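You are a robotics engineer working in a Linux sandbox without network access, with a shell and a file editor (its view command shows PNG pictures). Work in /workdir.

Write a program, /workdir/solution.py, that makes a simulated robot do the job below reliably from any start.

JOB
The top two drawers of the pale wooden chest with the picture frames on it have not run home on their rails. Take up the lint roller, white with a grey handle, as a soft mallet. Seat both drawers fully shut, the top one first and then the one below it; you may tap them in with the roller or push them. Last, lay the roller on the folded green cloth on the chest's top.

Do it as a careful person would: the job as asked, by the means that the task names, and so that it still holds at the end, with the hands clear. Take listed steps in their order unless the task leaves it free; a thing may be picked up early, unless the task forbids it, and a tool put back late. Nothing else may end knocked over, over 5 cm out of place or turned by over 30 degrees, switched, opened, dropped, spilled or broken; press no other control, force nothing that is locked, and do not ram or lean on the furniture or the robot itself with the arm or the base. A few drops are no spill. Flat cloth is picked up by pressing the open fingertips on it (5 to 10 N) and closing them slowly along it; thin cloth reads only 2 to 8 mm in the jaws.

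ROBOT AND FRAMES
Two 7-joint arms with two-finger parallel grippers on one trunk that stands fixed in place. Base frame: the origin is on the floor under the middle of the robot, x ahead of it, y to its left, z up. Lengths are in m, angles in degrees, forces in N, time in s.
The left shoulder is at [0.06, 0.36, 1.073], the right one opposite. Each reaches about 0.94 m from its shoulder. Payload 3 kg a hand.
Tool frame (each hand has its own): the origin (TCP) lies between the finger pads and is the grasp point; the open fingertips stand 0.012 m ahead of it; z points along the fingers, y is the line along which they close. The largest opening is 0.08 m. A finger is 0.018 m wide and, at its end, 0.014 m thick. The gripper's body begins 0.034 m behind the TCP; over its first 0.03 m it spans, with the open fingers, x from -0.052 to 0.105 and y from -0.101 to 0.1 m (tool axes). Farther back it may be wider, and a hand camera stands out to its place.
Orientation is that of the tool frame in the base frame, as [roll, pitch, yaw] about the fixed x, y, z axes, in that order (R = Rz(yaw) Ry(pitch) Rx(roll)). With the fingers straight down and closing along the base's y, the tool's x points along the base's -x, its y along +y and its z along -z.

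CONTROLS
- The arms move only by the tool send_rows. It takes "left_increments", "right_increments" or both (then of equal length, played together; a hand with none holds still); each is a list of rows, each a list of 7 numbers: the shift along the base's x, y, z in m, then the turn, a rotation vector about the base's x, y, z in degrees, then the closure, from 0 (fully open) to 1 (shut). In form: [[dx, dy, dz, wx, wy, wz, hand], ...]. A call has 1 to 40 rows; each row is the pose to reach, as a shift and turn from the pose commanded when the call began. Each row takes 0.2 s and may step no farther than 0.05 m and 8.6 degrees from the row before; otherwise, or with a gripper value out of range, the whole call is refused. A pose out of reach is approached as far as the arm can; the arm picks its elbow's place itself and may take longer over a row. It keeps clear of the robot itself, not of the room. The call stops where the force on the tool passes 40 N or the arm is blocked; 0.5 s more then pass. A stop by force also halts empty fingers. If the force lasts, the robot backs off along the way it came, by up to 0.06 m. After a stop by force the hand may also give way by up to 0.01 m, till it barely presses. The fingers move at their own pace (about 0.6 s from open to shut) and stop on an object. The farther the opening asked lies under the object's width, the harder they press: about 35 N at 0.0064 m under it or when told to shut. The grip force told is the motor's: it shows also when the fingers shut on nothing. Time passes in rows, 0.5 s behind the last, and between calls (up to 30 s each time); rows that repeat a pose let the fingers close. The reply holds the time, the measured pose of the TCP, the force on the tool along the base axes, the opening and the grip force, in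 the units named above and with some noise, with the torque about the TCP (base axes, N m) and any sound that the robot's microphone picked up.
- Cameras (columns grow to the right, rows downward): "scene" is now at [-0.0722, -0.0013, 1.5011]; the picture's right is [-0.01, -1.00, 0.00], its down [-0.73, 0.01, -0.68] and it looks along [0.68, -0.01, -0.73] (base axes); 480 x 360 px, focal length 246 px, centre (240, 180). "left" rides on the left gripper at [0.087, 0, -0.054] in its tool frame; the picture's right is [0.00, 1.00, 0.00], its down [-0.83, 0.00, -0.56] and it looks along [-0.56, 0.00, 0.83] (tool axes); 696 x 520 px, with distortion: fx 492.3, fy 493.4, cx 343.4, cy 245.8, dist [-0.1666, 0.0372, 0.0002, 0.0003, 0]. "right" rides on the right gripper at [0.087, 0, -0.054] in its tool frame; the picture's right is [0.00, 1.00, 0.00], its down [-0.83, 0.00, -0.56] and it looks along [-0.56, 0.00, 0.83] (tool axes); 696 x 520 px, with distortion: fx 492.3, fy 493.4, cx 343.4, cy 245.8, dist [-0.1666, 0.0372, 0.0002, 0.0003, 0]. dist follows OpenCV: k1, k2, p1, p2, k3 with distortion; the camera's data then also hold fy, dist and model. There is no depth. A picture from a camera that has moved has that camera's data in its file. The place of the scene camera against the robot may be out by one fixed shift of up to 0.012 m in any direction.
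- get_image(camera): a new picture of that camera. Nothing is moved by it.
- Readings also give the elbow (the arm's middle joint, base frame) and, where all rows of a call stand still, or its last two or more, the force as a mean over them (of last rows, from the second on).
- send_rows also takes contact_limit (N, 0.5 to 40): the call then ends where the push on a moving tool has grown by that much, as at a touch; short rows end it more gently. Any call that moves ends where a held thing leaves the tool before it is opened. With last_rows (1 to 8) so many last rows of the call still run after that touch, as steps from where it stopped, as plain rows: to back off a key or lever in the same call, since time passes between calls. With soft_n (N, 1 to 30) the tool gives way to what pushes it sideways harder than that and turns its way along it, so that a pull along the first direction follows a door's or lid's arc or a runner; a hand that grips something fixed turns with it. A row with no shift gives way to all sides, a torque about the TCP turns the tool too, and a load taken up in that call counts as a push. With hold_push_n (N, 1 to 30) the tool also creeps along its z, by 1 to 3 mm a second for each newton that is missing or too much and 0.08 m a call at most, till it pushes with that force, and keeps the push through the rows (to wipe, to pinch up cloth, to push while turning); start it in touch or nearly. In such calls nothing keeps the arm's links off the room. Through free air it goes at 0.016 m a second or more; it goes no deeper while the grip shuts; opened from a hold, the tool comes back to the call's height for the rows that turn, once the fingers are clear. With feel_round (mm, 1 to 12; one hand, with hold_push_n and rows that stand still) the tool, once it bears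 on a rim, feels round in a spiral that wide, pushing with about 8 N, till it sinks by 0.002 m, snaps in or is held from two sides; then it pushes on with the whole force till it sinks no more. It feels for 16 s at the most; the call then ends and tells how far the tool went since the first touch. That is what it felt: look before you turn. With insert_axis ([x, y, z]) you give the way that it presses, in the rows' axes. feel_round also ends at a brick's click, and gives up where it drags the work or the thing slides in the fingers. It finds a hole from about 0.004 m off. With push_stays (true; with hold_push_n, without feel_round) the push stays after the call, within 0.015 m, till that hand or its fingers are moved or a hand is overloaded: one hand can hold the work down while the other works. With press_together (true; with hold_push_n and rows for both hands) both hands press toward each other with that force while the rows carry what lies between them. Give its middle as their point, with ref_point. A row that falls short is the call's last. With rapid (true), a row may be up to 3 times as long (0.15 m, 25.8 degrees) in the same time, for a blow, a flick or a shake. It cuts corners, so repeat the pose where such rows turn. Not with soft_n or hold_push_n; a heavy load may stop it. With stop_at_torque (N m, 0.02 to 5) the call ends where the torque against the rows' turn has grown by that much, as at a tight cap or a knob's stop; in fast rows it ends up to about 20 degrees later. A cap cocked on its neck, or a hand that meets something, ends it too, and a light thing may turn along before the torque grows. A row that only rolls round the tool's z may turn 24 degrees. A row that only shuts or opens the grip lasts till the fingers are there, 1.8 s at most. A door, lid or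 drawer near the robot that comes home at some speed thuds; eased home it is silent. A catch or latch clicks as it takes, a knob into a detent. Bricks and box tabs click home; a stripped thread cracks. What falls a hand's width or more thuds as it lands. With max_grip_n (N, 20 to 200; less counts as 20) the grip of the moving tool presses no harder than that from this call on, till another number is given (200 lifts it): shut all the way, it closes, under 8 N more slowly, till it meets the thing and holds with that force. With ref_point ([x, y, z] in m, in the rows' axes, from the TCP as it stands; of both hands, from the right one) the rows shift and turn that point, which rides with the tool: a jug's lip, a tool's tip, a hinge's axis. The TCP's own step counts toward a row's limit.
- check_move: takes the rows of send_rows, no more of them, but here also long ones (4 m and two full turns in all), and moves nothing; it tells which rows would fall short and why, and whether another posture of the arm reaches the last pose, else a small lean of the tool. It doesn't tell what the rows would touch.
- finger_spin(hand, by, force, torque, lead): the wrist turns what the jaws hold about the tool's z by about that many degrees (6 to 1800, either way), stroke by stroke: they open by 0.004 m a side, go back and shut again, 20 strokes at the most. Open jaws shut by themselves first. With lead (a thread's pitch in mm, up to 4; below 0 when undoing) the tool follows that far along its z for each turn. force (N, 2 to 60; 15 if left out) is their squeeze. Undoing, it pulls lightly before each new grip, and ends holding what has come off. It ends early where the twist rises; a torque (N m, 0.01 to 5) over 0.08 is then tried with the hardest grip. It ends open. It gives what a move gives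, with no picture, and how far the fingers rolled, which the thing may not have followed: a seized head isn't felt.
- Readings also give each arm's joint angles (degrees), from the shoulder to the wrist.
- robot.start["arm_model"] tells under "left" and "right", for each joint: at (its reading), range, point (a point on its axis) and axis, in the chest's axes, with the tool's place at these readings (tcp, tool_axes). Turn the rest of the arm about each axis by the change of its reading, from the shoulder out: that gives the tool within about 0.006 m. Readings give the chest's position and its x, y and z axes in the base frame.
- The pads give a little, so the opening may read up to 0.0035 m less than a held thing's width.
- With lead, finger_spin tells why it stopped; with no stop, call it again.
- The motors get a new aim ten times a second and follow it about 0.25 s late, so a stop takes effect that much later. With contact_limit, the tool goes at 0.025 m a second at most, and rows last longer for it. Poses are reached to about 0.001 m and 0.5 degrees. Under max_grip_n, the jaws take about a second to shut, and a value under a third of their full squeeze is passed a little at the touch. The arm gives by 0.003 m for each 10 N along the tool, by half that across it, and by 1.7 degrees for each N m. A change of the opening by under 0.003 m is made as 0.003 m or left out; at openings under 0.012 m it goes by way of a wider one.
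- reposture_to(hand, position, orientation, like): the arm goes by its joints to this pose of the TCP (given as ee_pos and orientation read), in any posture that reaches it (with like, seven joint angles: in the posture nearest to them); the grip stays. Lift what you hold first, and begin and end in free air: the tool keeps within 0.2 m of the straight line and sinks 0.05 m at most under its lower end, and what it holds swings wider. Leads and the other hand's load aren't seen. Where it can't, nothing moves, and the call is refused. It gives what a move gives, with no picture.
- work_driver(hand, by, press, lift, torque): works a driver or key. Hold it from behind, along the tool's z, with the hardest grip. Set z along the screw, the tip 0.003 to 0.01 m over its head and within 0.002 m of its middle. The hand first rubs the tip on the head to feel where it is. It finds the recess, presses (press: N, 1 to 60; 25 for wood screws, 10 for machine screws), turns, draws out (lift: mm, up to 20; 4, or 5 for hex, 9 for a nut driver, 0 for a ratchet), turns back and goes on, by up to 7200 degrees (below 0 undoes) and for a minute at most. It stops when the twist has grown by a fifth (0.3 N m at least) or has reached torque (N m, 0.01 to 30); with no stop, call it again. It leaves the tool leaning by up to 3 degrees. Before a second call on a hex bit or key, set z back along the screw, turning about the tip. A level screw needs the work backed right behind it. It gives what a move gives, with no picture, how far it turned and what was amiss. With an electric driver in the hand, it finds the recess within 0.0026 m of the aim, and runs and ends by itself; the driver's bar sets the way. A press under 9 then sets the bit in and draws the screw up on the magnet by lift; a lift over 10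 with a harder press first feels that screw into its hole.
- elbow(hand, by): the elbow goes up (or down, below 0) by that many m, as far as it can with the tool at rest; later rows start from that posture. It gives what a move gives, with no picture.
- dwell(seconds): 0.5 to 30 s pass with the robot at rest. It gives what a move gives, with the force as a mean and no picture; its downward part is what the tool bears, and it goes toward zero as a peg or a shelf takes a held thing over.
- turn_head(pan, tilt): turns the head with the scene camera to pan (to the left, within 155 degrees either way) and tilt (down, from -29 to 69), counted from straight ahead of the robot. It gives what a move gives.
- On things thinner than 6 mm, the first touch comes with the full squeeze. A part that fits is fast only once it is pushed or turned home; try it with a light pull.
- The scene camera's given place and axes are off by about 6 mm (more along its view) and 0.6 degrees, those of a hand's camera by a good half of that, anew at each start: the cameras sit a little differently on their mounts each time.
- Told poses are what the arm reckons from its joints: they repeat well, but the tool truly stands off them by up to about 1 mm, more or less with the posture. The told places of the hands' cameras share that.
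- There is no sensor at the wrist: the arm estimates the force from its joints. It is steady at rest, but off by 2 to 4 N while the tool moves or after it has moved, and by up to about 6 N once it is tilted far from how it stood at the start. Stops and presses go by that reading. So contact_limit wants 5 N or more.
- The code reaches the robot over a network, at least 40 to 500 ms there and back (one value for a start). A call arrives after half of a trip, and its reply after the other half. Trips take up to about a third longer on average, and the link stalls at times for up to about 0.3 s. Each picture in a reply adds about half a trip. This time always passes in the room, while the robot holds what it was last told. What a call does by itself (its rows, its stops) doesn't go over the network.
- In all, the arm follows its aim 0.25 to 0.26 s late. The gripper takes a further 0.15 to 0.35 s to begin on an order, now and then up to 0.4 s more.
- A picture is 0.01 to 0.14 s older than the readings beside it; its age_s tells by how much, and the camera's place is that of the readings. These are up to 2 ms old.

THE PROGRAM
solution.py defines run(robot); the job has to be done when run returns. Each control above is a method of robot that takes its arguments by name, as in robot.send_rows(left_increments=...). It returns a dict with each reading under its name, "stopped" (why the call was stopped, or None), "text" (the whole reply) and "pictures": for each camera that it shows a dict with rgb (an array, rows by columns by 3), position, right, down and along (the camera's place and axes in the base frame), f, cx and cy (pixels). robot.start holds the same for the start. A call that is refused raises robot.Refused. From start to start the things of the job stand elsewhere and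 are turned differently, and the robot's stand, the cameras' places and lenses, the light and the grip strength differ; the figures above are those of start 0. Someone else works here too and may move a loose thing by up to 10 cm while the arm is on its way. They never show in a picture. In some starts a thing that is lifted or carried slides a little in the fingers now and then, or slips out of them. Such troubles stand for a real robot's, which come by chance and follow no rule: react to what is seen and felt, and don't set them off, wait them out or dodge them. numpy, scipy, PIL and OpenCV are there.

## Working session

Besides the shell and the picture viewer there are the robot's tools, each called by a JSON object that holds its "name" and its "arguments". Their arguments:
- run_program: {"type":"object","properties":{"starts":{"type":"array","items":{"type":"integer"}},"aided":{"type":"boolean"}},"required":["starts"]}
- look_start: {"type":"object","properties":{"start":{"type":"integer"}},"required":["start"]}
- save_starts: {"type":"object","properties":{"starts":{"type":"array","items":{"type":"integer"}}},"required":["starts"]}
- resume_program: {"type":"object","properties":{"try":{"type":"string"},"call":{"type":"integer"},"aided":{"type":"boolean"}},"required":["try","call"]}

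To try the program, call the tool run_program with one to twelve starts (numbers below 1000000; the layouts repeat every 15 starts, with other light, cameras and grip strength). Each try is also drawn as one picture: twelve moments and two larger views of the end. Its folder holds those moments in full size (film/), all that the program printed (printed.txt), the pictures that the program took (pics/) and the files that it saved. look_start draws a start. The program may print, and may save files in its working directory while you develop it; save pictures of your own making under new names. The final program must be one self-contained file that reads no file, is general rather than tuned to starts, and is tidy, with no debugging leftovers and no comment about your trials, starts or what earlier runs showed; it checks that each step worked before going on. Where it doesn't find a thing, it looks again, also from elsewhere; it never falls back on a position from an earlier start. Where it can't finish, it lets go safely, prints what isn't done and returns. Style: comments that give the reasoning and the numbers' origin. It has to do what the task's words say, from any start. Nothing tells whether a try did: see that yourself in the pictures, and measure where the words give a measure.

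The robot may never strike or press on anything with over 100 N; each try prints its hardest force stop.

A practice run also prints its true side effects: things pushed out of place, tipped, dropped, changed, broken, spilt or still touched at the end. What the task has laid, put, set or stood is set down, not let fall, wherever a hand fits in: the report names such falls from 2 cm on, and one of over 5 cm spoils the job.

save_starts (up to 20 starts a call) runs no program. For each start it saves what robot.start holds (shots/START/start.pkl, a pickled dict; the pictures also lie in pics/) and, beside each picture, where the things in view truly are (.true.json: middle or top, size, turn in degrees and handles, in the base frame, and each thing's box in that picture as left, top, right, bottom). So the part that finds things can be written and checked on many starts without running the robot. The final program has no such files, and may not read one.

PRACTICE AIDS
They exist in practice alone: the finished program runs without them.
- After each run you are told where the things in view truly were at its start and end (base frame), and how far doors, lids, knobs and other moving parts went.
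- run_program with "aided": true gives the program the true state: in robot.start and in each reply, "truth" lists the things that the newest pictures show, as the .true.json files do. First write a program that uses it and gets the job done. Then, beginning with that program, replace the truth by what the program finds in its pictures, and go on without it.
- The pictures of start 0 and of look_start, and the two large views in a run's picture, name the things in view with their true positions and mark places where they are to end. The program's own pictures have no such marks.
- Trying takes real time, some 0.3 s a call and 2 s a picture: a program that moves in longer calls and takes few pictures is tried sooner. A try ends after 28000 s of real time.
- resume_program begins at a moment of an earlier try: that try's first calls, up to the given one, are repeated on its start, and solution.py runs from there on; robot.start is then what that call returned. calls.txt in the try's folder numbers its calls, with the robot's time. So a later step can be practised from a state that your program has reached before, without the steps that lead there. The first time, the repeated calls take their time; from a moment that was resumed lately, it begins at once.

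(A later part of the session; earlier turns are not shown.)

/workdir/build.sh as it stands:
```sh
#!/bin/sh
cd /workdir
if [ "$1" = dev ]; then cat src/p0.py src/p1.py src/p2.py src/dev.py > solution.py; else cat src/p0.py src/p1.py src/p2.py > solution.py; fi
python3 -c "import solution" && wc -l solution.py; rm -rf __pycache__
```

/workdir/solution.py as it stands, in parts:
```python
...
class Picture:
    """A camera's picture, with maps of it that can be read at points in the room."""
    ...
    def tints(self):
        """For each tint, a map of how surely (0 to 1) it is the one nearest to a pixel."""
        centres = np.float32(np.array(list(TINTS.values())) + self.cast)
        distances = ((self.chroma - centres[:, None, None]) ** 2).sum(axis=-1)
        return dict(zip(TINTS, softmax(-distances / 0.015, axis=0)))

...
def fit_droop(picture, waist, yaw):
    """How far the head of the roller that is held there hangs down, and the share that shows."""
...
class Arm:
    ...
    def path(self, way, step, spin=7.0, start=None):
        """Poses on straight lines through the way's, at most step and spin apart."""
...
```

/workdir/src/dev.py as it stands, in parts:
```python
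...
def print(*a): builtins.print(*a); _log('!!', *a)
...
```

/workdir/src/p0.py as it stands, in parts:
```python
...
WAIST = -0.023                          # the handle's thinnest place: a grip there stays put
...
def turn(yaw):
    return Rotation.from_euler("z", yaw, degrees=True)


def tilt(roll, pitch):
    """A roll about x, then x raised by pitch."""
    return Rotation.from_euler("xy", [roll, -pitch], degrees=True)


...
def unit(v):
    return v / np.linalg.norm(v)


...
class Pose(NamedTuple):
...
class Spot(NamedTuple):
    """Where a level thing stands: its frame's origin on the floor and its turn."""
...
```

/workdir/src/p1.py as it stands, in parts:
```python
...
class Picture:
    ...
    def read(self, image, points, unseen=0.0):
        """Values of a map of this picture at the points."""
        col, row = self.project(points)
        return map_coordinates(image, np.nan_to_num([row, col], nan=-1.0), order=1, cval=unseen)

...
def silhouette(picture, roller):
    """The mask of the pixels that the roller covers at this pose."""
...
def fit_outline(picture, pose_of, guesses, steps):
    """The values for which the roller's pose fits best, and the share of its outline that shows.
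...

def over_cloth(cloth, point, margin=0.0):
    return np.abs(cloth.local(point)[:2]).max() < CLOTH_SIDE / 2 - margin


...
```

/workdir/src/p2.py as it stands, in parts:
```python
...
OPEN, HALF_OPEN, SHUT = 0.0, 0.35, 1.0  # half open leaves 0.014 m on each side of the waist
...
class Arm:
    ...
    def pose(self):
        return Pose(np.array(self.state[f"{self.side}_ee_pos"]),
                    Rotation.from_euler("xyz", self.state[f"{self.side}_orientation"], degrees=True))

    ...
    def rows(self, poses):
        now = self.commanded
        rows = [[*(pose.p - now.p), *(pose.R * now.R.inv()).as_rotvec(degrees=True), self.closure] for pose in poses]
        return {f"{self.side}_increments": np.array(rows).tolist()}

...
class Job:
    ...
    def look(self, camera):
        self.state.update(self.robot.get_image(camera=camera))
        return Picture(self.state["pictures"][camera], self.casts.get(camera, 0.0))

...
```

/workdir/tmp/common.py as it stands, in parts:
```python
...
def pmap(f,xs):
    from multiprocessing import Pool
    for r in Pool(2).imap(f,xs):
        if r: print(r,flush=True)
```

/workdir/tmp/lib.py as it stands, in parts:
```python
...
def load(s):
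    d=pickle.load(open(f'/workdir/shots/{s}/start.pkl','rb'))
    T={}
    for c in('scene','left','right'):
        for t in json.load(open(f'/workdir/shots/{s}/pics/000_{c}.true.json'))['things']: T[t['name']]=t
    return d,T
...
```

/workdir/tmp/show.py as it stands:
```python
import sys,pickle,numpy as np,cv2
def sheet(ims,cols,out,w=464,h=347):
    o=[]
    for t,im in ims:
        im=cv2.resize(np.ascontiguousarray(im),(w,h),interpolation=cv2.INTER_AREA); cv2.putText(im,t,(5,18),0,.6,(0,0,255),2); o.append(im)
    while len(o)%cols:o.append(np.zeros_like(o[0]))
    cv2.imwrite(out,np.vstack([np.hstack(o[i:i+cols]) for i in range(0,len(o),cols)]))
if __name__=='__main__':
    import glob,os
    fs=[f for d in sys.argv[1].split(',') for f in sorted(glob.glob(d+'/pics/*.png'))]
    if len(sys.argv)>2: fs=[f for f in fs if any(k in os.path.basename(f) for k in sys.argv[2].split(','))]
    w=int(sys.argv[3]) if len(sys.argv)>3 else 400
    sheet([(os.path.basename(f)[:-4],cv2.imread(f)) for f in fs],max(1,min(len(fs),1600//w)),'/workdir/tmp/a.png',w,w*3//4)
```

{"name": "resume_program", "arguments": {"try": "012_start113", "call": 53, "aided": true}}

```text
start 113: the program ran to its end; ended at 99 s after 23 calls; force stops 0; side effects: lint roller is still touched; picture: runs/013_start113/film.png
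truly, at the start (base frame, m): lint roller middle [0.66, -0.112, 1.046], turned -143.0 degrees; top chest drawer middle [0.833, 0.018, 0.944], slid to 0.05 (shut 0.0, open 0.36); fourth chest drawer middle [0.829, 0.023, 0.784], slid to 0.05 (shut 0.0, open 0.36); folded cleaning cloth middle [0.8, -0.255, 1.03], turned 123.0 degrees; colouring pencil middle [0.759, 0.028, 0.931], turned -135.0 degrees; colouring pencil middle [0.803, 0.082, 0.931], turned -136.0 degrees; colouring pencil middle [0.746, 0.009, 0.931], turned -136.0 degrees; colouring pencil middle [0.78, 0.04, 0.931], turned -135.0 degrees
truly, at the end (base frame, m): lint roller middle [0.605, 0.103, 0.98], turned -40.0 degrees; top chest drawer middle [0.853, -0.002, 0.944], slid to 0.0211 (shut 0.0, open 0.36); fourth chest drawer middle [0.844, 0.007, 0.784], slid to 0.028 (shut 0.0, open 0.36); folded cleaning cloth middle [0.802, -0.259, 1.03], turned 122.0 degrees; colouring pencil middle [0.844, 0.074, 0.931], turned -134.0 degrees; colouring pencil middle [0.892, 0.091, 0.931], turned -134.0 degrees; colouring pencil middle [0.894, 0.117, 0.931], turned -134.0 degrees; colouring pencil middle [0.908, 0.132, 0.931], turned -136.0 degrees; colouring pencil middle [0.919, 0.152, 0.931], turned -136.0 degrees; colouring pencil middle [0.93, 0.17, 0.931], turned -136.0 degrees; colouring pencil middle [0.95, 0.176, 0.931], turned -136.0 degrees; photo frame middle [0.919, -0.068, 1.109], turned -93.0 degrees; colouring pencil middle [0.959, 0.2, 0.931], turned -134.0 degrees; pinned note middle [0.641, -0.229, 0.815], its own corners [[0.542, -0.164, 0.698], [0.72, -0.325, 0.701], [0.725, -0.309, 0.939], [0.555, -0.139, 0.931]], 10% lying open; colouring pencil middle [0.978, 0.214, 0.931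], turned -134.0 degrees; photo frame middle [1.054, 0.121, 1.109], turned -83.0 degrees
truly, parts that move: top chest drawer slides from 0 (shut) to 360 (open) mm: 50 at the start, 21.1 to 50 on the way, 21.1 at the end; fourth chest drawer slides from 0 (shut) to 360 (open) mm: 50 at the start, 28 to 50 on the way, 28 at the end; window handle turns from 0 (shut) to 90 (open) degrees: 0 at the start, 0 to 0 on the way, 0 at the end
start 78.5 p [0.5214, 0.185, 0.9852] pitch 22.8 in hand [-20.  -1.  12.] F [-0.1, 1.1, 0.5] T [-0.17, -0.07, 0.03] gap 0.0241 [0.05, 0.05]
1 81.1 p [0.55, 0.1555, 0.9855] pitch 26.1 in hand [-19.  -0.  12.] F [-2.8, 3.9, 1.4] T [-0.11, 0.0, 0.1] gap 0.0237 [0.05, 0.05]
2 82.9 p [0.553, 0.1526, 0.9873] pitch 27.3 in hand [-18.  -1.  13.] F [-7.3, 6.6, 2.9] T [0.02, 0.13, 0.16] gap 0.0237 [0.0465, 0.05]
3 84.7 p [0.5612, 0.1442, 0.9856] pitch 35.5 in hand [-16.   0.  16.] F [-2.8, 2.2, 0.9] T [0.17, 0.13, 0.09] gap 0.0237 [0.0417, 0.05]
4 86.3 p [0.5665, 0.1387, 0.9862] pitch 42.7 in hand [-14.  -0.  19.] F [-3.7, 4.6, 0.5] T [-0.14, 0.01, 0.12] gap 0.0241 [0.0417, 0.05]
5 88.0 p [0.5722, 0.1337, 0.9885] pitch 46.9 in hand [-12.   0.  20.] F [-4.9, 5.0, 3.8] T [-0.25, 0.04, 0.02] gap 0.0237 [0.0417, 0.05]
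6 89.7 p [0.5751, 0.1315, 0.9918] pitch 49.3 in hand [-10.   0.  21.] F [-8.8, 8.2, 9.4] T [-0.2, 0.07, 0.0] gap 0.0237 [0.0417, 0.05]
7 91.3 p [0.5795, 0.1283, 0.996] pitch 52.3 in hand [-9. -0. 21.] F [-10.7, 12.5, 16.3] T [-0.34, 0.25, -0.05] gap 0.0237 [0.0416, 0.0499]
8 93.1 p [0.5842, 0.1232, 0.9986] pitch 55.2 in hand [-6. -0. 21.] F [-13.3, 11.7, 19.9] T [-0.41, 0.29, -0.2] gap 0.0233 [0.0416, 0.0491]
9 94.7 p [0.5898, 0.1179, 1.0] pitch 56.4 in hand [-5. -0. 20.] F [-14.5, 14.1, 22.6] T [-0.58, 0.35, -0.09] gap 0.0233 [0.0363, 0.0434]
10 96.5 p [0.5947, 0.1124, 0.9999] pitch 56.9 in hand [-5. -0. 20.] F [-13.2, 12.8, 24.2] T [-0.36, 0.42, -0.02] gap 0.0233 [0.0291, 0.036]
11 98.3 p [0.6008, 0.1066, 1.0] pitch 56.4 in hand [-5. -0. 20.] F [-14.1, 11.4, 22.2] T [-0.27, 0.54, -0.07] gap 0.0233 [0.0211, 0.028]
```

```bash
cd /workdir; ls runs/012_start113/pics | head -50 | tr '\n' ' '; cat src/p0.py src/p1.py src/p2.py > solution.py; cat >> solution.py <<'EOF'


def run(robot):
    import pickle
    print(list(robot.start['pictures']))
    job = Job(robot); arm = job.arms[1]; arm.closure = SHUT
    P = [(c, job.look(c).data, {}) for c in ('right', 'left')]
    r = robot.send_rows(**arm.rows([arm.pose]))
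    print(list(r['pictures']), r['text'])
    pickle.dump(P, open('pics.pkl', 'wb'))
EOF
```

```text
000_left.json 000_left.png 000_right.json 000_right.png 000_scene.json 000_scene.png 006_left.json 006_left.png 007_right.json 007_right.png 011_right.json 011_right.png 012_left.json 012_left.png 013_scene.json 013_scene.png 014_left.json 014_left.png 031_right.json 031_right.png 034_right.json 034_right.png 046_right.json 046_right.png 047_left.json 047_left.png 048_scene.json 048_scene.png 049_left.json 049_left.png 053_right.json 053_right.png 056_right.json 056_right.png 062_left.json 062_left.png 069_left.json 069_left.png 078_left.json 078_left.png 086_left.json 086_left.png 094_left.json 094_left.png 105_right.json 105_right.png 106_left.json 106_left.png 107_scene.json 107_scene.png 
```

{"name": "resume_program", "arguments": {"try": "012_start113", "call": 53}}

```text
start 113: the program ran to its end; ended at 80 s after 3 calls; force stops 0; side effects: lint roller is still touched; picture: runs/014_start113/film.png
truly, at the start (base frame, m): lint roller middle [0.66, -0.112, 1.046], turned -143.0 degrees; top chest drawer middle [0.833, 0.018, 0.944], slid to 0.05 (shut 0.0, open 0.36); fourth chest drawer middle [0.829, 0.023, 0.784], slid to 0.05 (shut 0.0, open 0.36); folded cleaning cloth middle [0.8, -0.255, 1.03], turned 123.0 degrees; colouring pencil middle [0.759, 0.028, 0.931], turned -135.0 degrees; colouring pencil middle [0.803, 0.082, 0.931], turned -136.0 degrees; colouring pencil middle [0.746, 0.009, 0.931], turned -136.0 degrees; colouring pencil middle [0.78, 0.04, 0.931], turned -135.0 degrees
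truly, at the end (base frame, m): lint roller middle [0.537, 0.171, 0.976], turned -41.0 degrees; top chest drawer middle [0.833, 0.018, 0.944], slid to 0.05 (shut 0.0, open 0.36); fourth chest drawer middle [0.829, 0.023, 0.784], slid to 0.05 (shut 0.0, open 0.36); folded cleaning cloth middle [0.802, -0.259, 1.03], turned 122.0 degrees; colouring pencil middle [0.759, 0.028, 0.931], turned -135.0 degrees; colouring pencil middle [0.746, 0.009, 0.931], turned -136.0 degrees; colouring pencil middle [0.78, 0.04, 0.931], turned -135.0 degrees; colouring pencil middle [0.803, 0.082, 0.931], turned -136.0 degrees; colouring pencil middle [0.799, 0.05, 0.931], turned -134.0 degrees; colouring pencil middle [0.824, 0.094, 0.931], turned -134.0 degrees; colouring pencil middle [0.85, 0.1, 0.931], turned -134.0 degrees; colouring pencil middle [0.874, 0.137, 0.931], turned -134.0 degrees; colouring pencil middle [0.872, 0.111, 0.931], turned -134.0 degrees; colouring pencil middle [0.888, 0.153, 0.931], turned -136.0 degrees; colouring pencil middle [0.899, 0.172, 0.931], turned -136.0 degrees; colouring pencil middle [0.91, 0.19, 0.931], turned -136.0 degrees
truly, parts that move: top chest drawer slides from 0 (shut) to 360 (open) mm: 50 at the start, 50 to 50 on the way, 50 at the end; fourth chest drawer slides from 0 (shut) to 360 (open) mm: 50 at the start, 50 to 50 on the way, 50 at the end
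[]
[] time: 79.8
left_ee_pos: [0.5036, 0.4159, 1.3549]
left_orientation: [179.9, 17.6, 134.3]
left_force: [1.2, 0.6, 3.0]
left_mean force: [1.22, 0.55, 2.98]
left_torque: [-0.06, 0.29, -0.16]
left_finger_gap: 0.0799
left_gripper_force: 0.0
left_joint angles: [7.8, -23.2, -15.9, 103.3, 7.8, 88.3, -52.6]
left_elbow: [0.012, 0.389, 1.395]
right_ee_pos: [0.5209, 0.1846, 0.9854]
right_orientation: [179.9, 2.3, 140.6]
right_force: [-0.5, 1.1, 1.1]
right_mean force: [-0.53, 1.09, 1.11]
right_torque: [-0.17, -0.06, 0.02]
right_finger_gap: 0.0241
right_gripper_force: 24.0
right_joint angles: [50.7, 33.8, -0.5, 82.7, -2.2, 63.4, 90.6]
right_elbow: [0.2161, -0.1709, 1.2899]
right joints allow a turn about the tool's z of: [30.0, -320.0]
chest position: [0.0002, 0.0001, 1.073]
chest axes: [[1.0, 0.0, 0.0], [0.0, 1.0, 0.0], [0.0, 0.0, 1.0]]
head pan, tilt: [-5.5, 34.5]
```

{"name": "resume_program", "arguments": {"try": "012_start113", "call": 52}}

```text
start 113: the program ran to its end; ended at 76 s after 3 calls; force stops 0; side effects: lint roller is still touched; picture: runs/015_start113/film.png
truly, at the start (base frame, m): lint roller middle [0.66, -0.112, 1.046], turned -143.0 degrees; top chest drawer middle [0.833, 0.018, 0.944], slid to 0.05 (shut 0.0, open 0.36); fourth chest drawer middle [0.829, 0.023, 0.784], slid to 0.05 (shut 0.0, open 0.36); folded cleaning cloth middle [0.8, -0.255, 1.03], turned 123.0 degrees; colouring pencil middle [0.759, 0.028, 0.931], turned -135.0 degrees; colouring pencil middle [0.803, 0.082, 0.931], turned -136.0 degrees; colouring pencil middle [0.746, 0.009, 0.931], turned -136.0 degrees; colouring pencil middle [0.78, 0.04, 0.931], turned -135.0 degrees
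truly, at the end (base frame, m): lint roller middle [0.481, 0.146, 0.987], turned 46.0 degrees; top chest drawer middle [0.833, 0.018, 0.944], slid to 0.05 (shut 0.0, open 0.36); fourth chest drawer middle [0.829, 0.023, 0.784], slid to 0.05 (shut 0.0, open 0.36); folded cleaning cloth middle [0.802, -0.259, 1.03], turned 122.0 degrees; colouring pencil middle [0.746, 0.009, 0.931], turned -136.0 degrees; colouring pencil middle [0.759, 0.028, 0.931], turned -135.0 degrees; colouring pencil middle [0.78, 0.04, 0.931], turned -135.0 degrees; colouring pencil middle [0.803, 0.082, 0.931], turned -136.0 degrees; colouring pencil middle [0.799, 0.05, 0.931], turned -134.0 degrees; colouring pencil middle [0.824, 0.094, 0.931], turned -134.0 degrees; colouring pencil middle [0.85, 0.1, 0.931], turned -134.0 degrees; colouring pencil middle [0.872, 0.111, 0.931], turned -134.0 degrees; colouring pencil middle [0.874, 0.137, 0.931], turned -134.0 degrees; colouring pencil middle [0.888, 0.153, 0.931], turned -136.0 degrees; pinned note middle [0.641, -0.229, 0.815], its own corners [[0.542, -0.164, 0.698], [0.72, -0.325, 0.701], [0.725, -0.309, 0.939], [0.555, -0.139, 0.931]], 10% lying open; colouring pencil middle [0.899, 0.172, 0.931], turned -136.0 degrees
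truly, parts that move: top chest drawer slides from 0 (shut) to 360 (open) mm: 50 at the start, 50 to 50 on the way, 50 at the end; fourth chest drawer slides from 0 (shut) to 360 (open) mm: 50 at the start, 50 to 50 on the way, 50 at the end; window handle turns from 0 (shut) to 90 (open) degrees: 0 at the start, 0 to 0 on the way, 0 at the end
['left']
[] time: 76.4
left_ee_pos: [0.5037, 0.4159, 1.3547]
left_orientation: [179.9, 17.6, 134.3]
left_force: [2.2, -0.7, 0.5]
left_mean force: [2.21, -0.64, 0.47]
left_torque: [0.06, 0.26, -0.07]
left_finger_gap: 0.0799
left_gripper_force: 0.0
left_joint angles: [7.8, -23.2, -15.9, 103.3, 7.8, 88.3, -52.6]
left_elbow: [0.0121, 0.389, 1.395]
right_ee_pos: [0.4648, 0.1293, 0.9851]
right_orientation: [-179.8, 0.2, -136.0]
right_force: [-1.2, -1.1, -0.1]
right_mean force: [-1.17, -1.09, -0.17]
right_torque: [-0.1, 0.14, -0.01]
right_finger_gap: 0.0241
right_gripper_force: 23.8
right_joint angles: [38.9, 20.1, 12.7, 105.1, -5.5, 55.2, 10.0]
right_elbow: [0.1921, -0.2302, 1.342]
right joints allow a turn about the tool's z of: [110.0, -250.0]
chest position: [0.0002, 0.0001, 1.073]
chest axes: [[1.0, 0.0, 0.0], [0.0, 1.0, 0.0], [0.0, 0.0, 1.0]]
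head pan, tilt: [-5.5, 34.5]
```

```bash
cd /workdir/tmp; python3 - <<'EOF'
import pickle
from show import sheet
A=pickle.load(open('../runs/015_start113/pics.pkl','rb')); B=pickle.load(open('../runs/014_start113/pics.pkl','rb'))
sheet([('level own',A[0][1]['rgb'][...,::-1]),('23 own',B[0][1]['rgb'][...,::-1]),('23 watcher',B[1][1]['rgb'][...,::-1])],3,'a.png',530,397)
EOF
```

```text
(no output)
```

View /workdir/tmp/a.png

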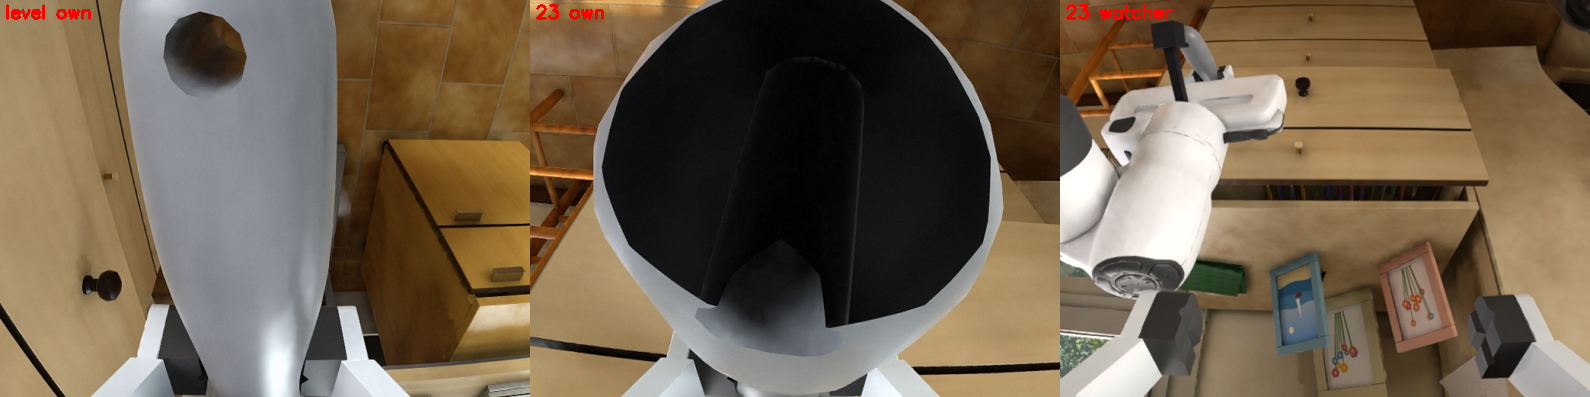

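```bash
cd /workdir; ./build.sh; cd tmp; cat common.py | head -20; cat > t9.py <<'EOF'
import pickle,sys,numpy as np,time
sys.path.insert(0,'/workdir')
import solution as S
for d,p,yaw in (('015',[0.4648,0.1293,0.9851],-136+180),('014',[0.5209,0.1846,0.9854],140.6+180)):
    A=pickle.load(open(f'../runs/{d}_start113/pics.pkl','rb'))
    pic=S.Picture(A[0][1]); t=time.time()
    print(S.fit_droop(pic,np.array(p),yaw),time.time()-t)
    g=pic.tints['grey']>0.5
    print([int(g[r].sum()) for r in range(20,520,50)])
EOF
python3 t9.py; rm -rf ../__pycache__
```

```text
999 solution.py
import sys,time,pickle,glob; sys.path.insert(0,'/workdir/tmp')
from lib import load
exec(open('/workdir/src/p0.py').read()+open('/workdir/src/p1.py').read())
np.set_printoptions(linewidth=200,suppress=True,precision=3)
def truechest(T):
    t=T['top chest drawer']; n=unit(np.array(t['axis'])); o=np.array(t['handles'][0])-n*(t['now']+.031); return Spot(o[0],o[1],heading(n)-90)
def spot(t): return Spot(*t['centre'][:2],t['yaw'])
def err(g,t,mod=360): return (*np.round(t.local([g.x,g.y,0])[:2]*1000).astype(int).tolist(),round(float((g.yaw-t.yaw+mod/2)%mod-mod/2),1))
def pmap(f,xs):
    from multiprocessing import Pool
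    for r in Pool(2).imap(f,xs):
        if r: print(r,flush=True)
(np.float64(2.3409747870473567), np.float64(0.3560095314698093)) 0.32053089141845703
[252, 200, 279, 271, 269, 266, 234, 215, 283, 353]
(np.float64(14.536158060290344), np.float64(0.3805947280976243)) 0.30538296699523926
[298, 403, 469, 516, 532, 538, 503, 443, 359, 318]
```

```bash
cd /workdir; for s in 111 114 116 110 105; do echo $s; grep "fit_chest" runs/012_start$s/log.txt | tail -1; grep " 30.0 p" runs/012_start$s/log.txt | cut -c1-170; done; cd tmp; cat > t10.py <<'EOF'
from common import *
import re
# chest error along its normal and the slide of the held roller, from the logged pictures
TRUE={105:(.798,.054),106:(.868,.054),107:(.798,-.017),108:(.798,.054),109:(.798,.054),110:(.798,.054),111:(.868,.054),112:(.868,.054),113:(.868,-.017),114:(.798,.054),116:(.798,-.017),119:(.833,.018)}
for s,c in TRUE.items():
    d=f'../runs/012_start{s}'; L=open(d+'/log.txt').read()
    ch=Spot(*map(float,re.findall(r'fit_chest -> \[\S+ S\((\S+),(\S+),(\S+)\)',L)[-1]))
    n=np.array([-.7071,.7071]); e=(np.array(ch[:2])-c)@n
    P=pickle.load(open(d+'/pics.pkl','rb')); o=[]
    for k in map(int,re.findall(r'pic (\d+) left\n +fit_droop',L)):
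        st=P[k][2]; pose=Pose(np.array(st['right_ee_pos']),Rotation.from_euler('xyz',st['right_orientation'],degrees=True)); pic=Picture(P[k][1])
        def held(droop, slide, rise):
            R = turn(pose.yaw+180) * tilt(0.0, -droop); return Pose(pose.p + R.apply([slide - WAIST, 0.0, rise]), R)
        v,sh=fit_outline(pic,held,list(product(range(-15, 52, 4), np.arange(-0.02, 0.021, 0.01), (-0.01, 0.0, 0.01))),[2,.003,.003])
        o.append(f'({v[0]:.0f},{v[1]*1000:.0f},{v[2]*1000:.0f})')
    print(s,f'{e*1000:.0f}',round(ch.yaw,1),*o, re.findall(r' 30.0 p.*?(?:row (\d+)|$)',L,re.M))
EOF
python3 t10.py
```

```text
111
   fit_chest -> [175.5095, S(0.765,0.164,44.9)] 0.7s
     r t85.9 n35 30.0 p [0.5818, 0.1796, 0.9858] e [-16, 18, 1] F [-3.1, -0.4, -2.0] gap 0.0252 q7 93.6 rot 0 elb [0.27, -0.18, 1.25] stopped in row 33 (right hand): the 
     r t103.5 n35 30.0 p [0.5812, 0.1789, 0.844] e [-17, 17, -1] F [-1.9, 1.4, -2.3] gap 0.0249 q7 96.9 rot 1 elb [0.28, -0.15, 1.2] stopped in row 33 (right hand): the f
114
   fit_chest -> [177.6014, S(0.687,0.164,45.2)] 0.5s
     r t48.0 n35 30.0 p [0.5047, 0.1772, 0.9864] e [-16, 17, 1] F [-3.3, -0.8, -1.6] gap 0.0242 q7 93.8 rot 0 elb [0.21, -0.18, 1.3] stopped in row 34 (right hand): the f
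     r t65.4 n35 30.0 p [0.5042, 0.1762, 0.8458] e [-16, 16, 1] F [-1.4, 0.1, -2.6] gap 0.0242 q7 94.5 rot 0 elb [0.23, -0.15, 1.25] stopped in row 33 (right hand): the f
116
   fit_chest -> [166.1951, S(0.677,0.095,45.0)] 0.5s
     r t57.6 n35 30.0 p [0.4969, 0.1061, 0.986] e [-14, 14, 1] F [-3.0, 0.6, -1.8] gap 0.0231 q7 94.2 rot 0 elb [0.19, -0.23, 1.34] stopped in row 35 (right hand): the fo
     r t77.2 n35 30.0 p [0.4971, 0.1062, 0.8458] e [-14, 14, 1] F [-1.1, 2.6, -1.0] gap 0.0231 q7 97.0 rot 0 elb [0.22, -0.18, 1.29] stopped in row 34 (right hand): the f
110
   fit_chest -> [154.5578, S(0.681,0.145,45.8)] 0.7s
     r t45.8 n35 30.0 p [0.4849, 0.1694, 0.9861] e [-30, 30, 1] F [-2.2, 2.2, -1.3] gap 0.0236 q7 91.2 rot 0 elb [0.2, -0.19, 1.32] stopped in row 18 (right hand): the fo
     r t60.3 n35 30.0 p [0.4847, 0.169, 0.8454] e [-30, 30, 0] F [-0.6, 0.1, -0.2] gap 0.0236 q7 92.3 rot 0 elb [0.22, -0.16, 1.27] stopped in row 19 (right hand): the fo
105
   fit_chest -> [179.7129, S(0.690,0.159,45.2)] 0.7s
     r t48.0 n35 30.0 p [0.4975, 0.1797, 0.9859] e [-25, 24, 1] F [1.1, 4.3, 3.3] gap 0.0233 q7 104.2 rot 0 elb [0.2, -0.17, 1.3] stopped in row 25 (right hand): the forc
     r t63.9 n35 30.0 p [0.4986, 0.1806, 0.8463] e [-24, 25, 1] F [0.2, 4.8, 3.5] gap 0.0233 q7 108.8 rot 0 elb [0.21, -0.13, 1.25] stopped in row 25 (right hand): the fo
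105 151 45.2 (19,5,-6) (21,1,-6) (21,1,-6) ['25', '25']
106 153 44.5 (-2,-5,-8) (-3,-6,-9) (8,-7,-10) ['25', '26']
107 151 44.5 (-1,-4,-6) (-3,-5,-9) (1,-3,-3) ['26', '25']
108 148 44.7 (1,0,1) (5,-5,0) (4,-4,1) ['25', '25']
109 148 44.8 (4,2,6) (4,3,5) (13,1,5) ['23', '22']
110 147 45.8 (1,-4,11) (2,-5,10) (2,-4,11) ['18', '19']
111 151 44.9 (8,-7,15) (-3,-9,-10) (8,-7,13) ['33', '33']
112 154 45.1 (5,1,10) (16,0,8) (15,0,0) ['27', '28']
113 147 44.5 (2,6,0) (46,3,-2) (49,4,-1) (58,3,-3) (58,3,-2) ['']
114 156 45.2 (4,-10,8) (4,-10,8) (8,-9,6) ['34', '33']
116 165 45.0 (8,-7,-16) (8,-10,-19) (10,-9,-20) ['35', '34']
119 155 44.5 (1,-5,3) (5,-6,3) (6,-6,4) ['30', '30']
```

```bash
cd /workdir/tmp; cat > t11.py <<'EOF'
from common import *
from show import sheet
import re
out=[]
for s,sols in ((111,[(8,-7,15),(-3,-9,-10)]),(116,[(8,-10,-19)]),(110,[(2,-5,10)])):
    d=f'../runs/012_start{s}'; L=open(d+'/log.txt').read(); P=pickle.load(open(d+'/pics.pkl','rb'))
    k=list(map(int,re.findall(r'pic (\d+) left\n +fit_droop',L)))[1]
    st=P[k][2]; pose=Pose(np.array(st['right_ee_pos']),Rotation.from_euler('xyz',st['right_orientation'],degrees=True)); pic=Picture(P[k][1])
    im=P[k][1]['rgb'][...,::-1].copy()
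    for (dr,sl,ri),c in zip(sols,((0,0,255),(255,0,0))):
        R = turn(pose.yaw+180) * tilt(0.0, -dr); m=silhouette(pic,Pose(pose.p + R.apply([sl/1000 - WAIST, 0.0, ri/1000]), R))
        cv2.drawContours(im,cv2.findContours(m,cv2.RETR_EXTERNAL,cv2.CHAIN_APPROX_NONE)[0],-1,c,1)
    g=cv2.cvtColor(np.uint8(pic.tints['grey']*255),cv2.COLOR_GRAY2BGR)
    out+=[(str(s),im[:240,:320]),(str(s),g[:240,:320])]
sheet(out[::2]+out[1::2],3,'a.png',500,375)
EOF
python3 t11.py
```

```text
(no output)
```

View /workdir/tmp/a.png

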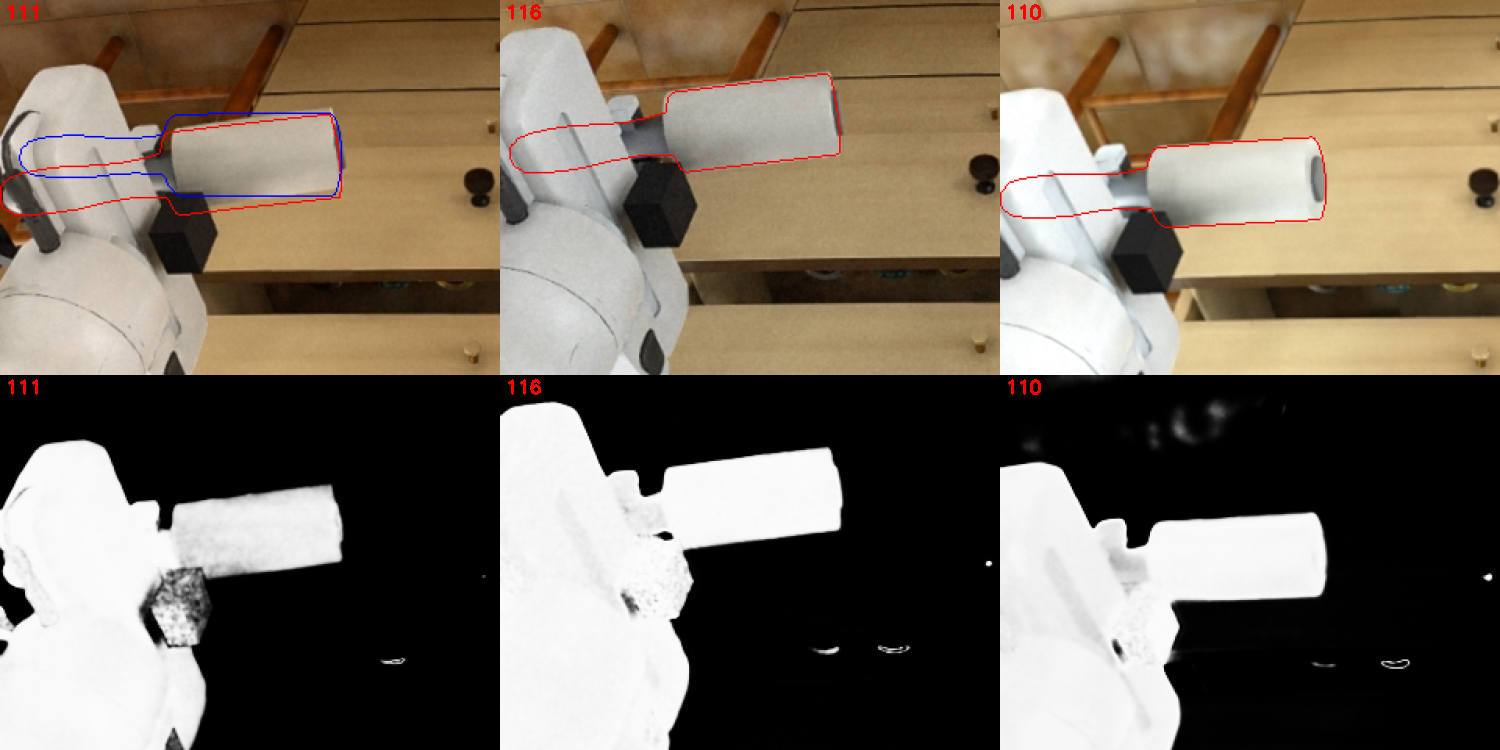

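```bash
cd /workdir/tmp; cat > t12.py <<'EOF'
from common import *
import re,os
def job(d):
    if not os.path.exists(d+'/log.txt') or not os.path.exists(d+'/pics.pkl'): return
    L=open(d+'/log.txt').read(); P=pickle.load(open(d+'/pics.pkl','rb')); o=[]
    for m in re.finditer(r'pic (\d+) left\n(?: +TRUE.*pitch (\S+).*\n)? +fit_droop',L):
        k=int(m[1]); st=P[k][2]; pose=Pose(np.array(st['right_ee_pos']),Rotation.from_euler('xyz',st['right_orientation'],degrees=True)); pic=Picture(P[k][1])
        ray=unit(pose.p-pic.eye)
        def held(droop, slide, rise, far=0.0):
            R = turn(pose.yaw+180) * tilt(0.0, -droop); return Pose(pose.p + far*ray + R.apply([slide - WAIST, 0.0, rise]), R)
        G=list(product(range(-15, 52, 4), np.arange(-0.02, 0.021, 0.01), (-0.01, 0.0, 0.01)))
        v,sh=fit_outline(pic,held,G,[2,.003,.003])
        w,sw=fit_outline(pic,held,[(*g,0) for g in G],[2,.003,.003,.015])
        o.append(f'[{m[2] or ""} {v[0]:.0f}/{sh:.2f} {w[0]:.0f}/{sw:.2f} r{w[2]*1000:.0f} f{w[3]*1000:.0f}]')
    return d[8:]+' '+' '.join(o[:4]) if o else None
pmap(job,sorted(glob.glob('../runs/009*')+glob.glob('../runs/010*')+glob.glob('../runs/011*')+glob.glob('../runs/012*')))
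EOF
python3 t12.py
```

```text
010_start13 [19.7 17/0.47 17/0.48 r-7 f2] [23.8 22/0.49 22/0.49 r-8 f-0] [23.8 23/0.49 24/0.49 r-8 f-0]
010_start17 [17.5 15/0.44 16/0.43 r-12 f-7] [19.7 17/0.43 18/0.42 r-11 f-3] [24.0 23/0.44 23/0.46 r-13 f-8]
010_start19 [12.3 11/0.45 12/0.45 r7 f-2] [14.4 13/0.43 13/0.44 r6 f-4] [14.4 14/0.43 13/0.44 r6 f-4]
010_start24 [0.0 -2/0.43 -3/0.46 r2 f10] [2.0 1/0.43 1/0.45 r1 f6] [6.1 6/0.45 6/0.45 r1 f1]
011_start31 [ 29/0.43 30/0.49 r15 f13] [ 20/0.40 20/0.49 r17 f20] [ 22/0.44 24/0.48 r18 f9] [ 24/0.44 25/0.48 r18 f11]
011_start32 [ 7/0.33 9/0.39 r3 f-18] [ 10/0.33 11/0.38 r3 f-19] [ 10/0.34 11/0.40 r2 f-18]
011_start33 [ 1/0.45 1/0.45 r9 f-4] [ 1/0.43 1/0.44 r8 f-4] [ 2/0.43 2/0.43 r9 f-2]
011_start34 [ 17/0.34 14/0.44 r-3 f25] [ 20/0.36 18/0.41 r-4 f13] [ 21/0.37 19/0.42 r-4 f14]
011_start35 [ 5/0.22 2/0.27 r6 f28] [ 5/0.21 1/0.28 r5 f32] [ 5/0.22 1/0.28 r5 f32]
011_start36 [ 5/0.38 3/0.45 r8 f11] [ 6/0.38 4/0.45 r7 f14] [ 6/0.37 4/0.46 r8 f16]
011_start37 [ 6/0.31 1/0.38 r3 f21] [ 6/0.32 3/0.37 r6 f21] [ 6/0.32 2/0.39 r3 f18]
011_start38 [ 9/0.41 10/0.46 r1 f12] [ 12/0.39 11/0.45 r0 f14] [ 11/0.39 11/0.46 r1 f16]
011_start40 [ -2/0.43 1/0.49 r-4 f9] [ 3/0.43 2/0.47 r-6 f8] [ 1/0.44 2/0.47 r-7 f9]
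011_start41 [ -1/0.31 -1/0.39 r4 f26] [ 5/0.32 1/0.39 r6 f20] [ 7/0.33 3/0.38 r6 f20]
011_start42 [ -2/0.42 -2/0.46 r1 f10] [ 1/0.43 -0/0.46 r1 f9] [ -1/0.44 -2/0.46 r-0 f8]
011_start43 [ 0/0.45 3/0.43 r8 f-1] [ 1/0.44 3/0.43 r7 f-1] [ 2/0.45 2/0.45 r3 f6]
012_start105 [ 19/0.44 19/0.45 r-6 f-9] [ 21/0.44 20/0.46 r-7 f-7] [ 21/0.44 21/0.46 r-6 f-9]
012_start106 [ -2/0.47 -2/0.47 r-8 f-6] [ -3/0.48 -3/0.48 r-8 f-6] [ 8/0.40 9/0.43 r-8 f-15]
012_start107 [ -1/0.39 -1/0.43 r-7 f12] [ -3/0.39 -2/0.42 r-8 f9] [ 1/0.38 -0/0.42 r-5 f10]
012_start108 [ 1/0.36 -1/0.45 r-1 f18] [ 5/0.39 4/0.45 r-1 f12] [ 4/0.39 3/0.45 r-1 f12]
012_start109 [ 4/0.43 4/0.45 r5 f7] [ 4/0.43 4/0.45 r5 f6] [ 13/0.44 16/0.40 r9 f-7]
012_start110 [ 1/0.45 1/0.45 r10 f3] [ 2/0.45 1/0.45 r10 f3] [ 2/0.45 1/0.46 r10 f7]
012_start111 [ 8/0.23 9/0.33 r14 f27] [ -3/0.19 -2/0.20 r-10 f4] [ 8/0.25 10/0.35 r13 f37]
012_start112 [ 5/0.31 1/0.44 r4 f28] [ 16/0.32 16/0.34 r8 f9] [ 15/0.35 15/0.42 r1 f23]
012_start113 [ 2/0.42 2/0.43 r0 f11] [ 46/0.43 45/0.45 r-2 f7] [ 49/0.43 49/0.45 r-2 f9] [ 58/0.43 58/0.45 r-3 f6]
012_start114 [ 4/0.35 5/0.35 r9 f5] [ 4/0.35 5/0.36 r9 f6] [ 8/0.38 6/0.43 r3 f17]
012_start116 [ 8/0.45 7/0.47 r-17 f-12] [ 8/0.45 9/0.47 r-17 f-10] [ 10/0.44 10/0.46 r-19 f-12]
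012_start119 [ 1/0.43 1/0.43 r3 f2] [ 5/0.42 5/0.42 r3 f1] [ 6/0.42 6/0.42 r4 f-1]
```

```bash
cd /workdir; python3 - <<'EOF'
s=open('src/p1.py').read()
a=s.index('    def held(droop, slide, rise):'); b=s.index('def over_cloth')
s=s[:a]+'''    def held(droop, slide, rise, far):  # rise and far take up the errors of the camera
        R = turn(yaw) * tilt(0.0, -droop)
        return Pose(waist + far * unit(waist - picture.eye) + R.apply([slide - WAIST, 0.0, rise]), R)

    # The hand's body stops the roller about 15 degrees up or 55 down, and the head 0.023 m back.
    guesses = list(product(range(-15, 56, 4), (-0.015, 0.0, 0.015), np.linspace(-0.015, 0.015, 5), (0.0, 0.025)))
    (droop, *_), share = fit_outline(picture, held, guesses, [2.0, 0.003, 0.003, 0.015])
    return droop, share


def handle_width(picture):
    """How many columns the handle fills in the picture of the hand that holds it."""
    return np.count_nonzero(np.median(picture.tints["grey"], axis=0) > 0.5)


'''+s[b:]
open('src/p1.py','w').write(s)
EOF
cd tmp; python3 - <<'EOF'
s=open('t12.py').read()
a=s.index('        ray=unit'); b=s.index('    return d[8:]')
s=s[:a]+'''        t=time.process_time(); w,sw=fit_droop(pic,pose.p,pose.yaw+180); t=time.process_time()-t
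        o.append(f'[{m[2] or ""} {w:.0f}/{sw:.2f}]')
'''+s[b:].replace("' '.join(o[:4])","' '.join(o[:4])+f' {t:.1f}s'")
open('t13.py','w').write(s)
EOF
python3 t13.py
```

```text
010_start13 [19.7 17/0.48] [23.8 22/0.49] [23.8 24/0.49] 0.4s
010_start17 [17.5 14/0.44] [19.7 17/0.43] [24.0 22/0.46] 0.4s
010_start19 [12.3 12/0.44] [14.4 13/0.44] [14.4 13/0.44] 0.4s
010_start24 [0.0 -2/0.45] [2.0 2/0.44] [6.1 6/0.45] 0.4s
011_start31 [ 29/0.49] [ 20/0.48] [ 23/0.47] [ 24/0.48] 0.4s
011_start32 [ 9/0.39] [ 11/0.38] [ 11/0.40] 0.4s
011_start33 [ 0/0.46] [ 1/0.43] [ 1/0.43] 0.4s
011_start34 [ 14/0.44] [ 18/0.41] [ 19/0.42] 0.4s
011_start35 [ -11/0.20] [ 2/0.28] [ 1/0.27] 0.3s
011_start36 [ 3/0.45] [ 4/0.45] [ 4/0.46] 0.4s
011_start37 [ 2/0.38] [ 1/0.38] [ 4/0.37] 0.4s
011_start38 [ 10/0.46] [ 11/0.45] [ 11/0.46] 0.4s
011_start40 [ 1/0.48] [ 2/0.47] [ 3/0.47] 0.4s
011_start41 [ 1/0.39] [ 1/0.39] [ 3/0.38] 0.4s
011_start42 [ -2/0.46] [ 0/0.45] [ -2/0.46] 0.4s
011_start43 [ 0/0.45] [ 1/0.45] [ 3/0.46] 0.4s
012_start105 [ 18/0.45] [ 21/0.46] [ 21/0.46] 0.4s
012_start106 [ -2/0.47] [ -3/0.48] [ 7/0.46] 0.4s
012_start107 [ -1/0.43] [ -1/0.43] [ -2/0.42] 0.3s
012_start108 [ -1/0.45] [ 4/0.45] [ 3/0.45] 0.4s
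012_start109 [ 5/0.44] [ 4/0.45] [ 13/0.44] 0.4s
012_start110 [ 1/0.45] [ 2/0.45] [ 1/0.45] 0.4s
012_start111 [ 9/0.33] [ 13/0.33] [ 9/0.35] 0.4s
012_start112 [ 1/0.44] [ 11/0.43] [ 15/0.42] 0.4s
012_start113 [ 2/0.43] [ 46/0.45] [ 49/0.45] [ 58/0.45] 0.4s
012_start114 [ -0/0.42] [ 1/0.42] [ 9/0.40] 0.4s
012_start116 [ 8/0.47] [ 9/0.47] [ 12/0.42] 0.4s
012_start119 [ 1/0.43] [ 5/0.43] [ 6/0.42] 0.4s
```

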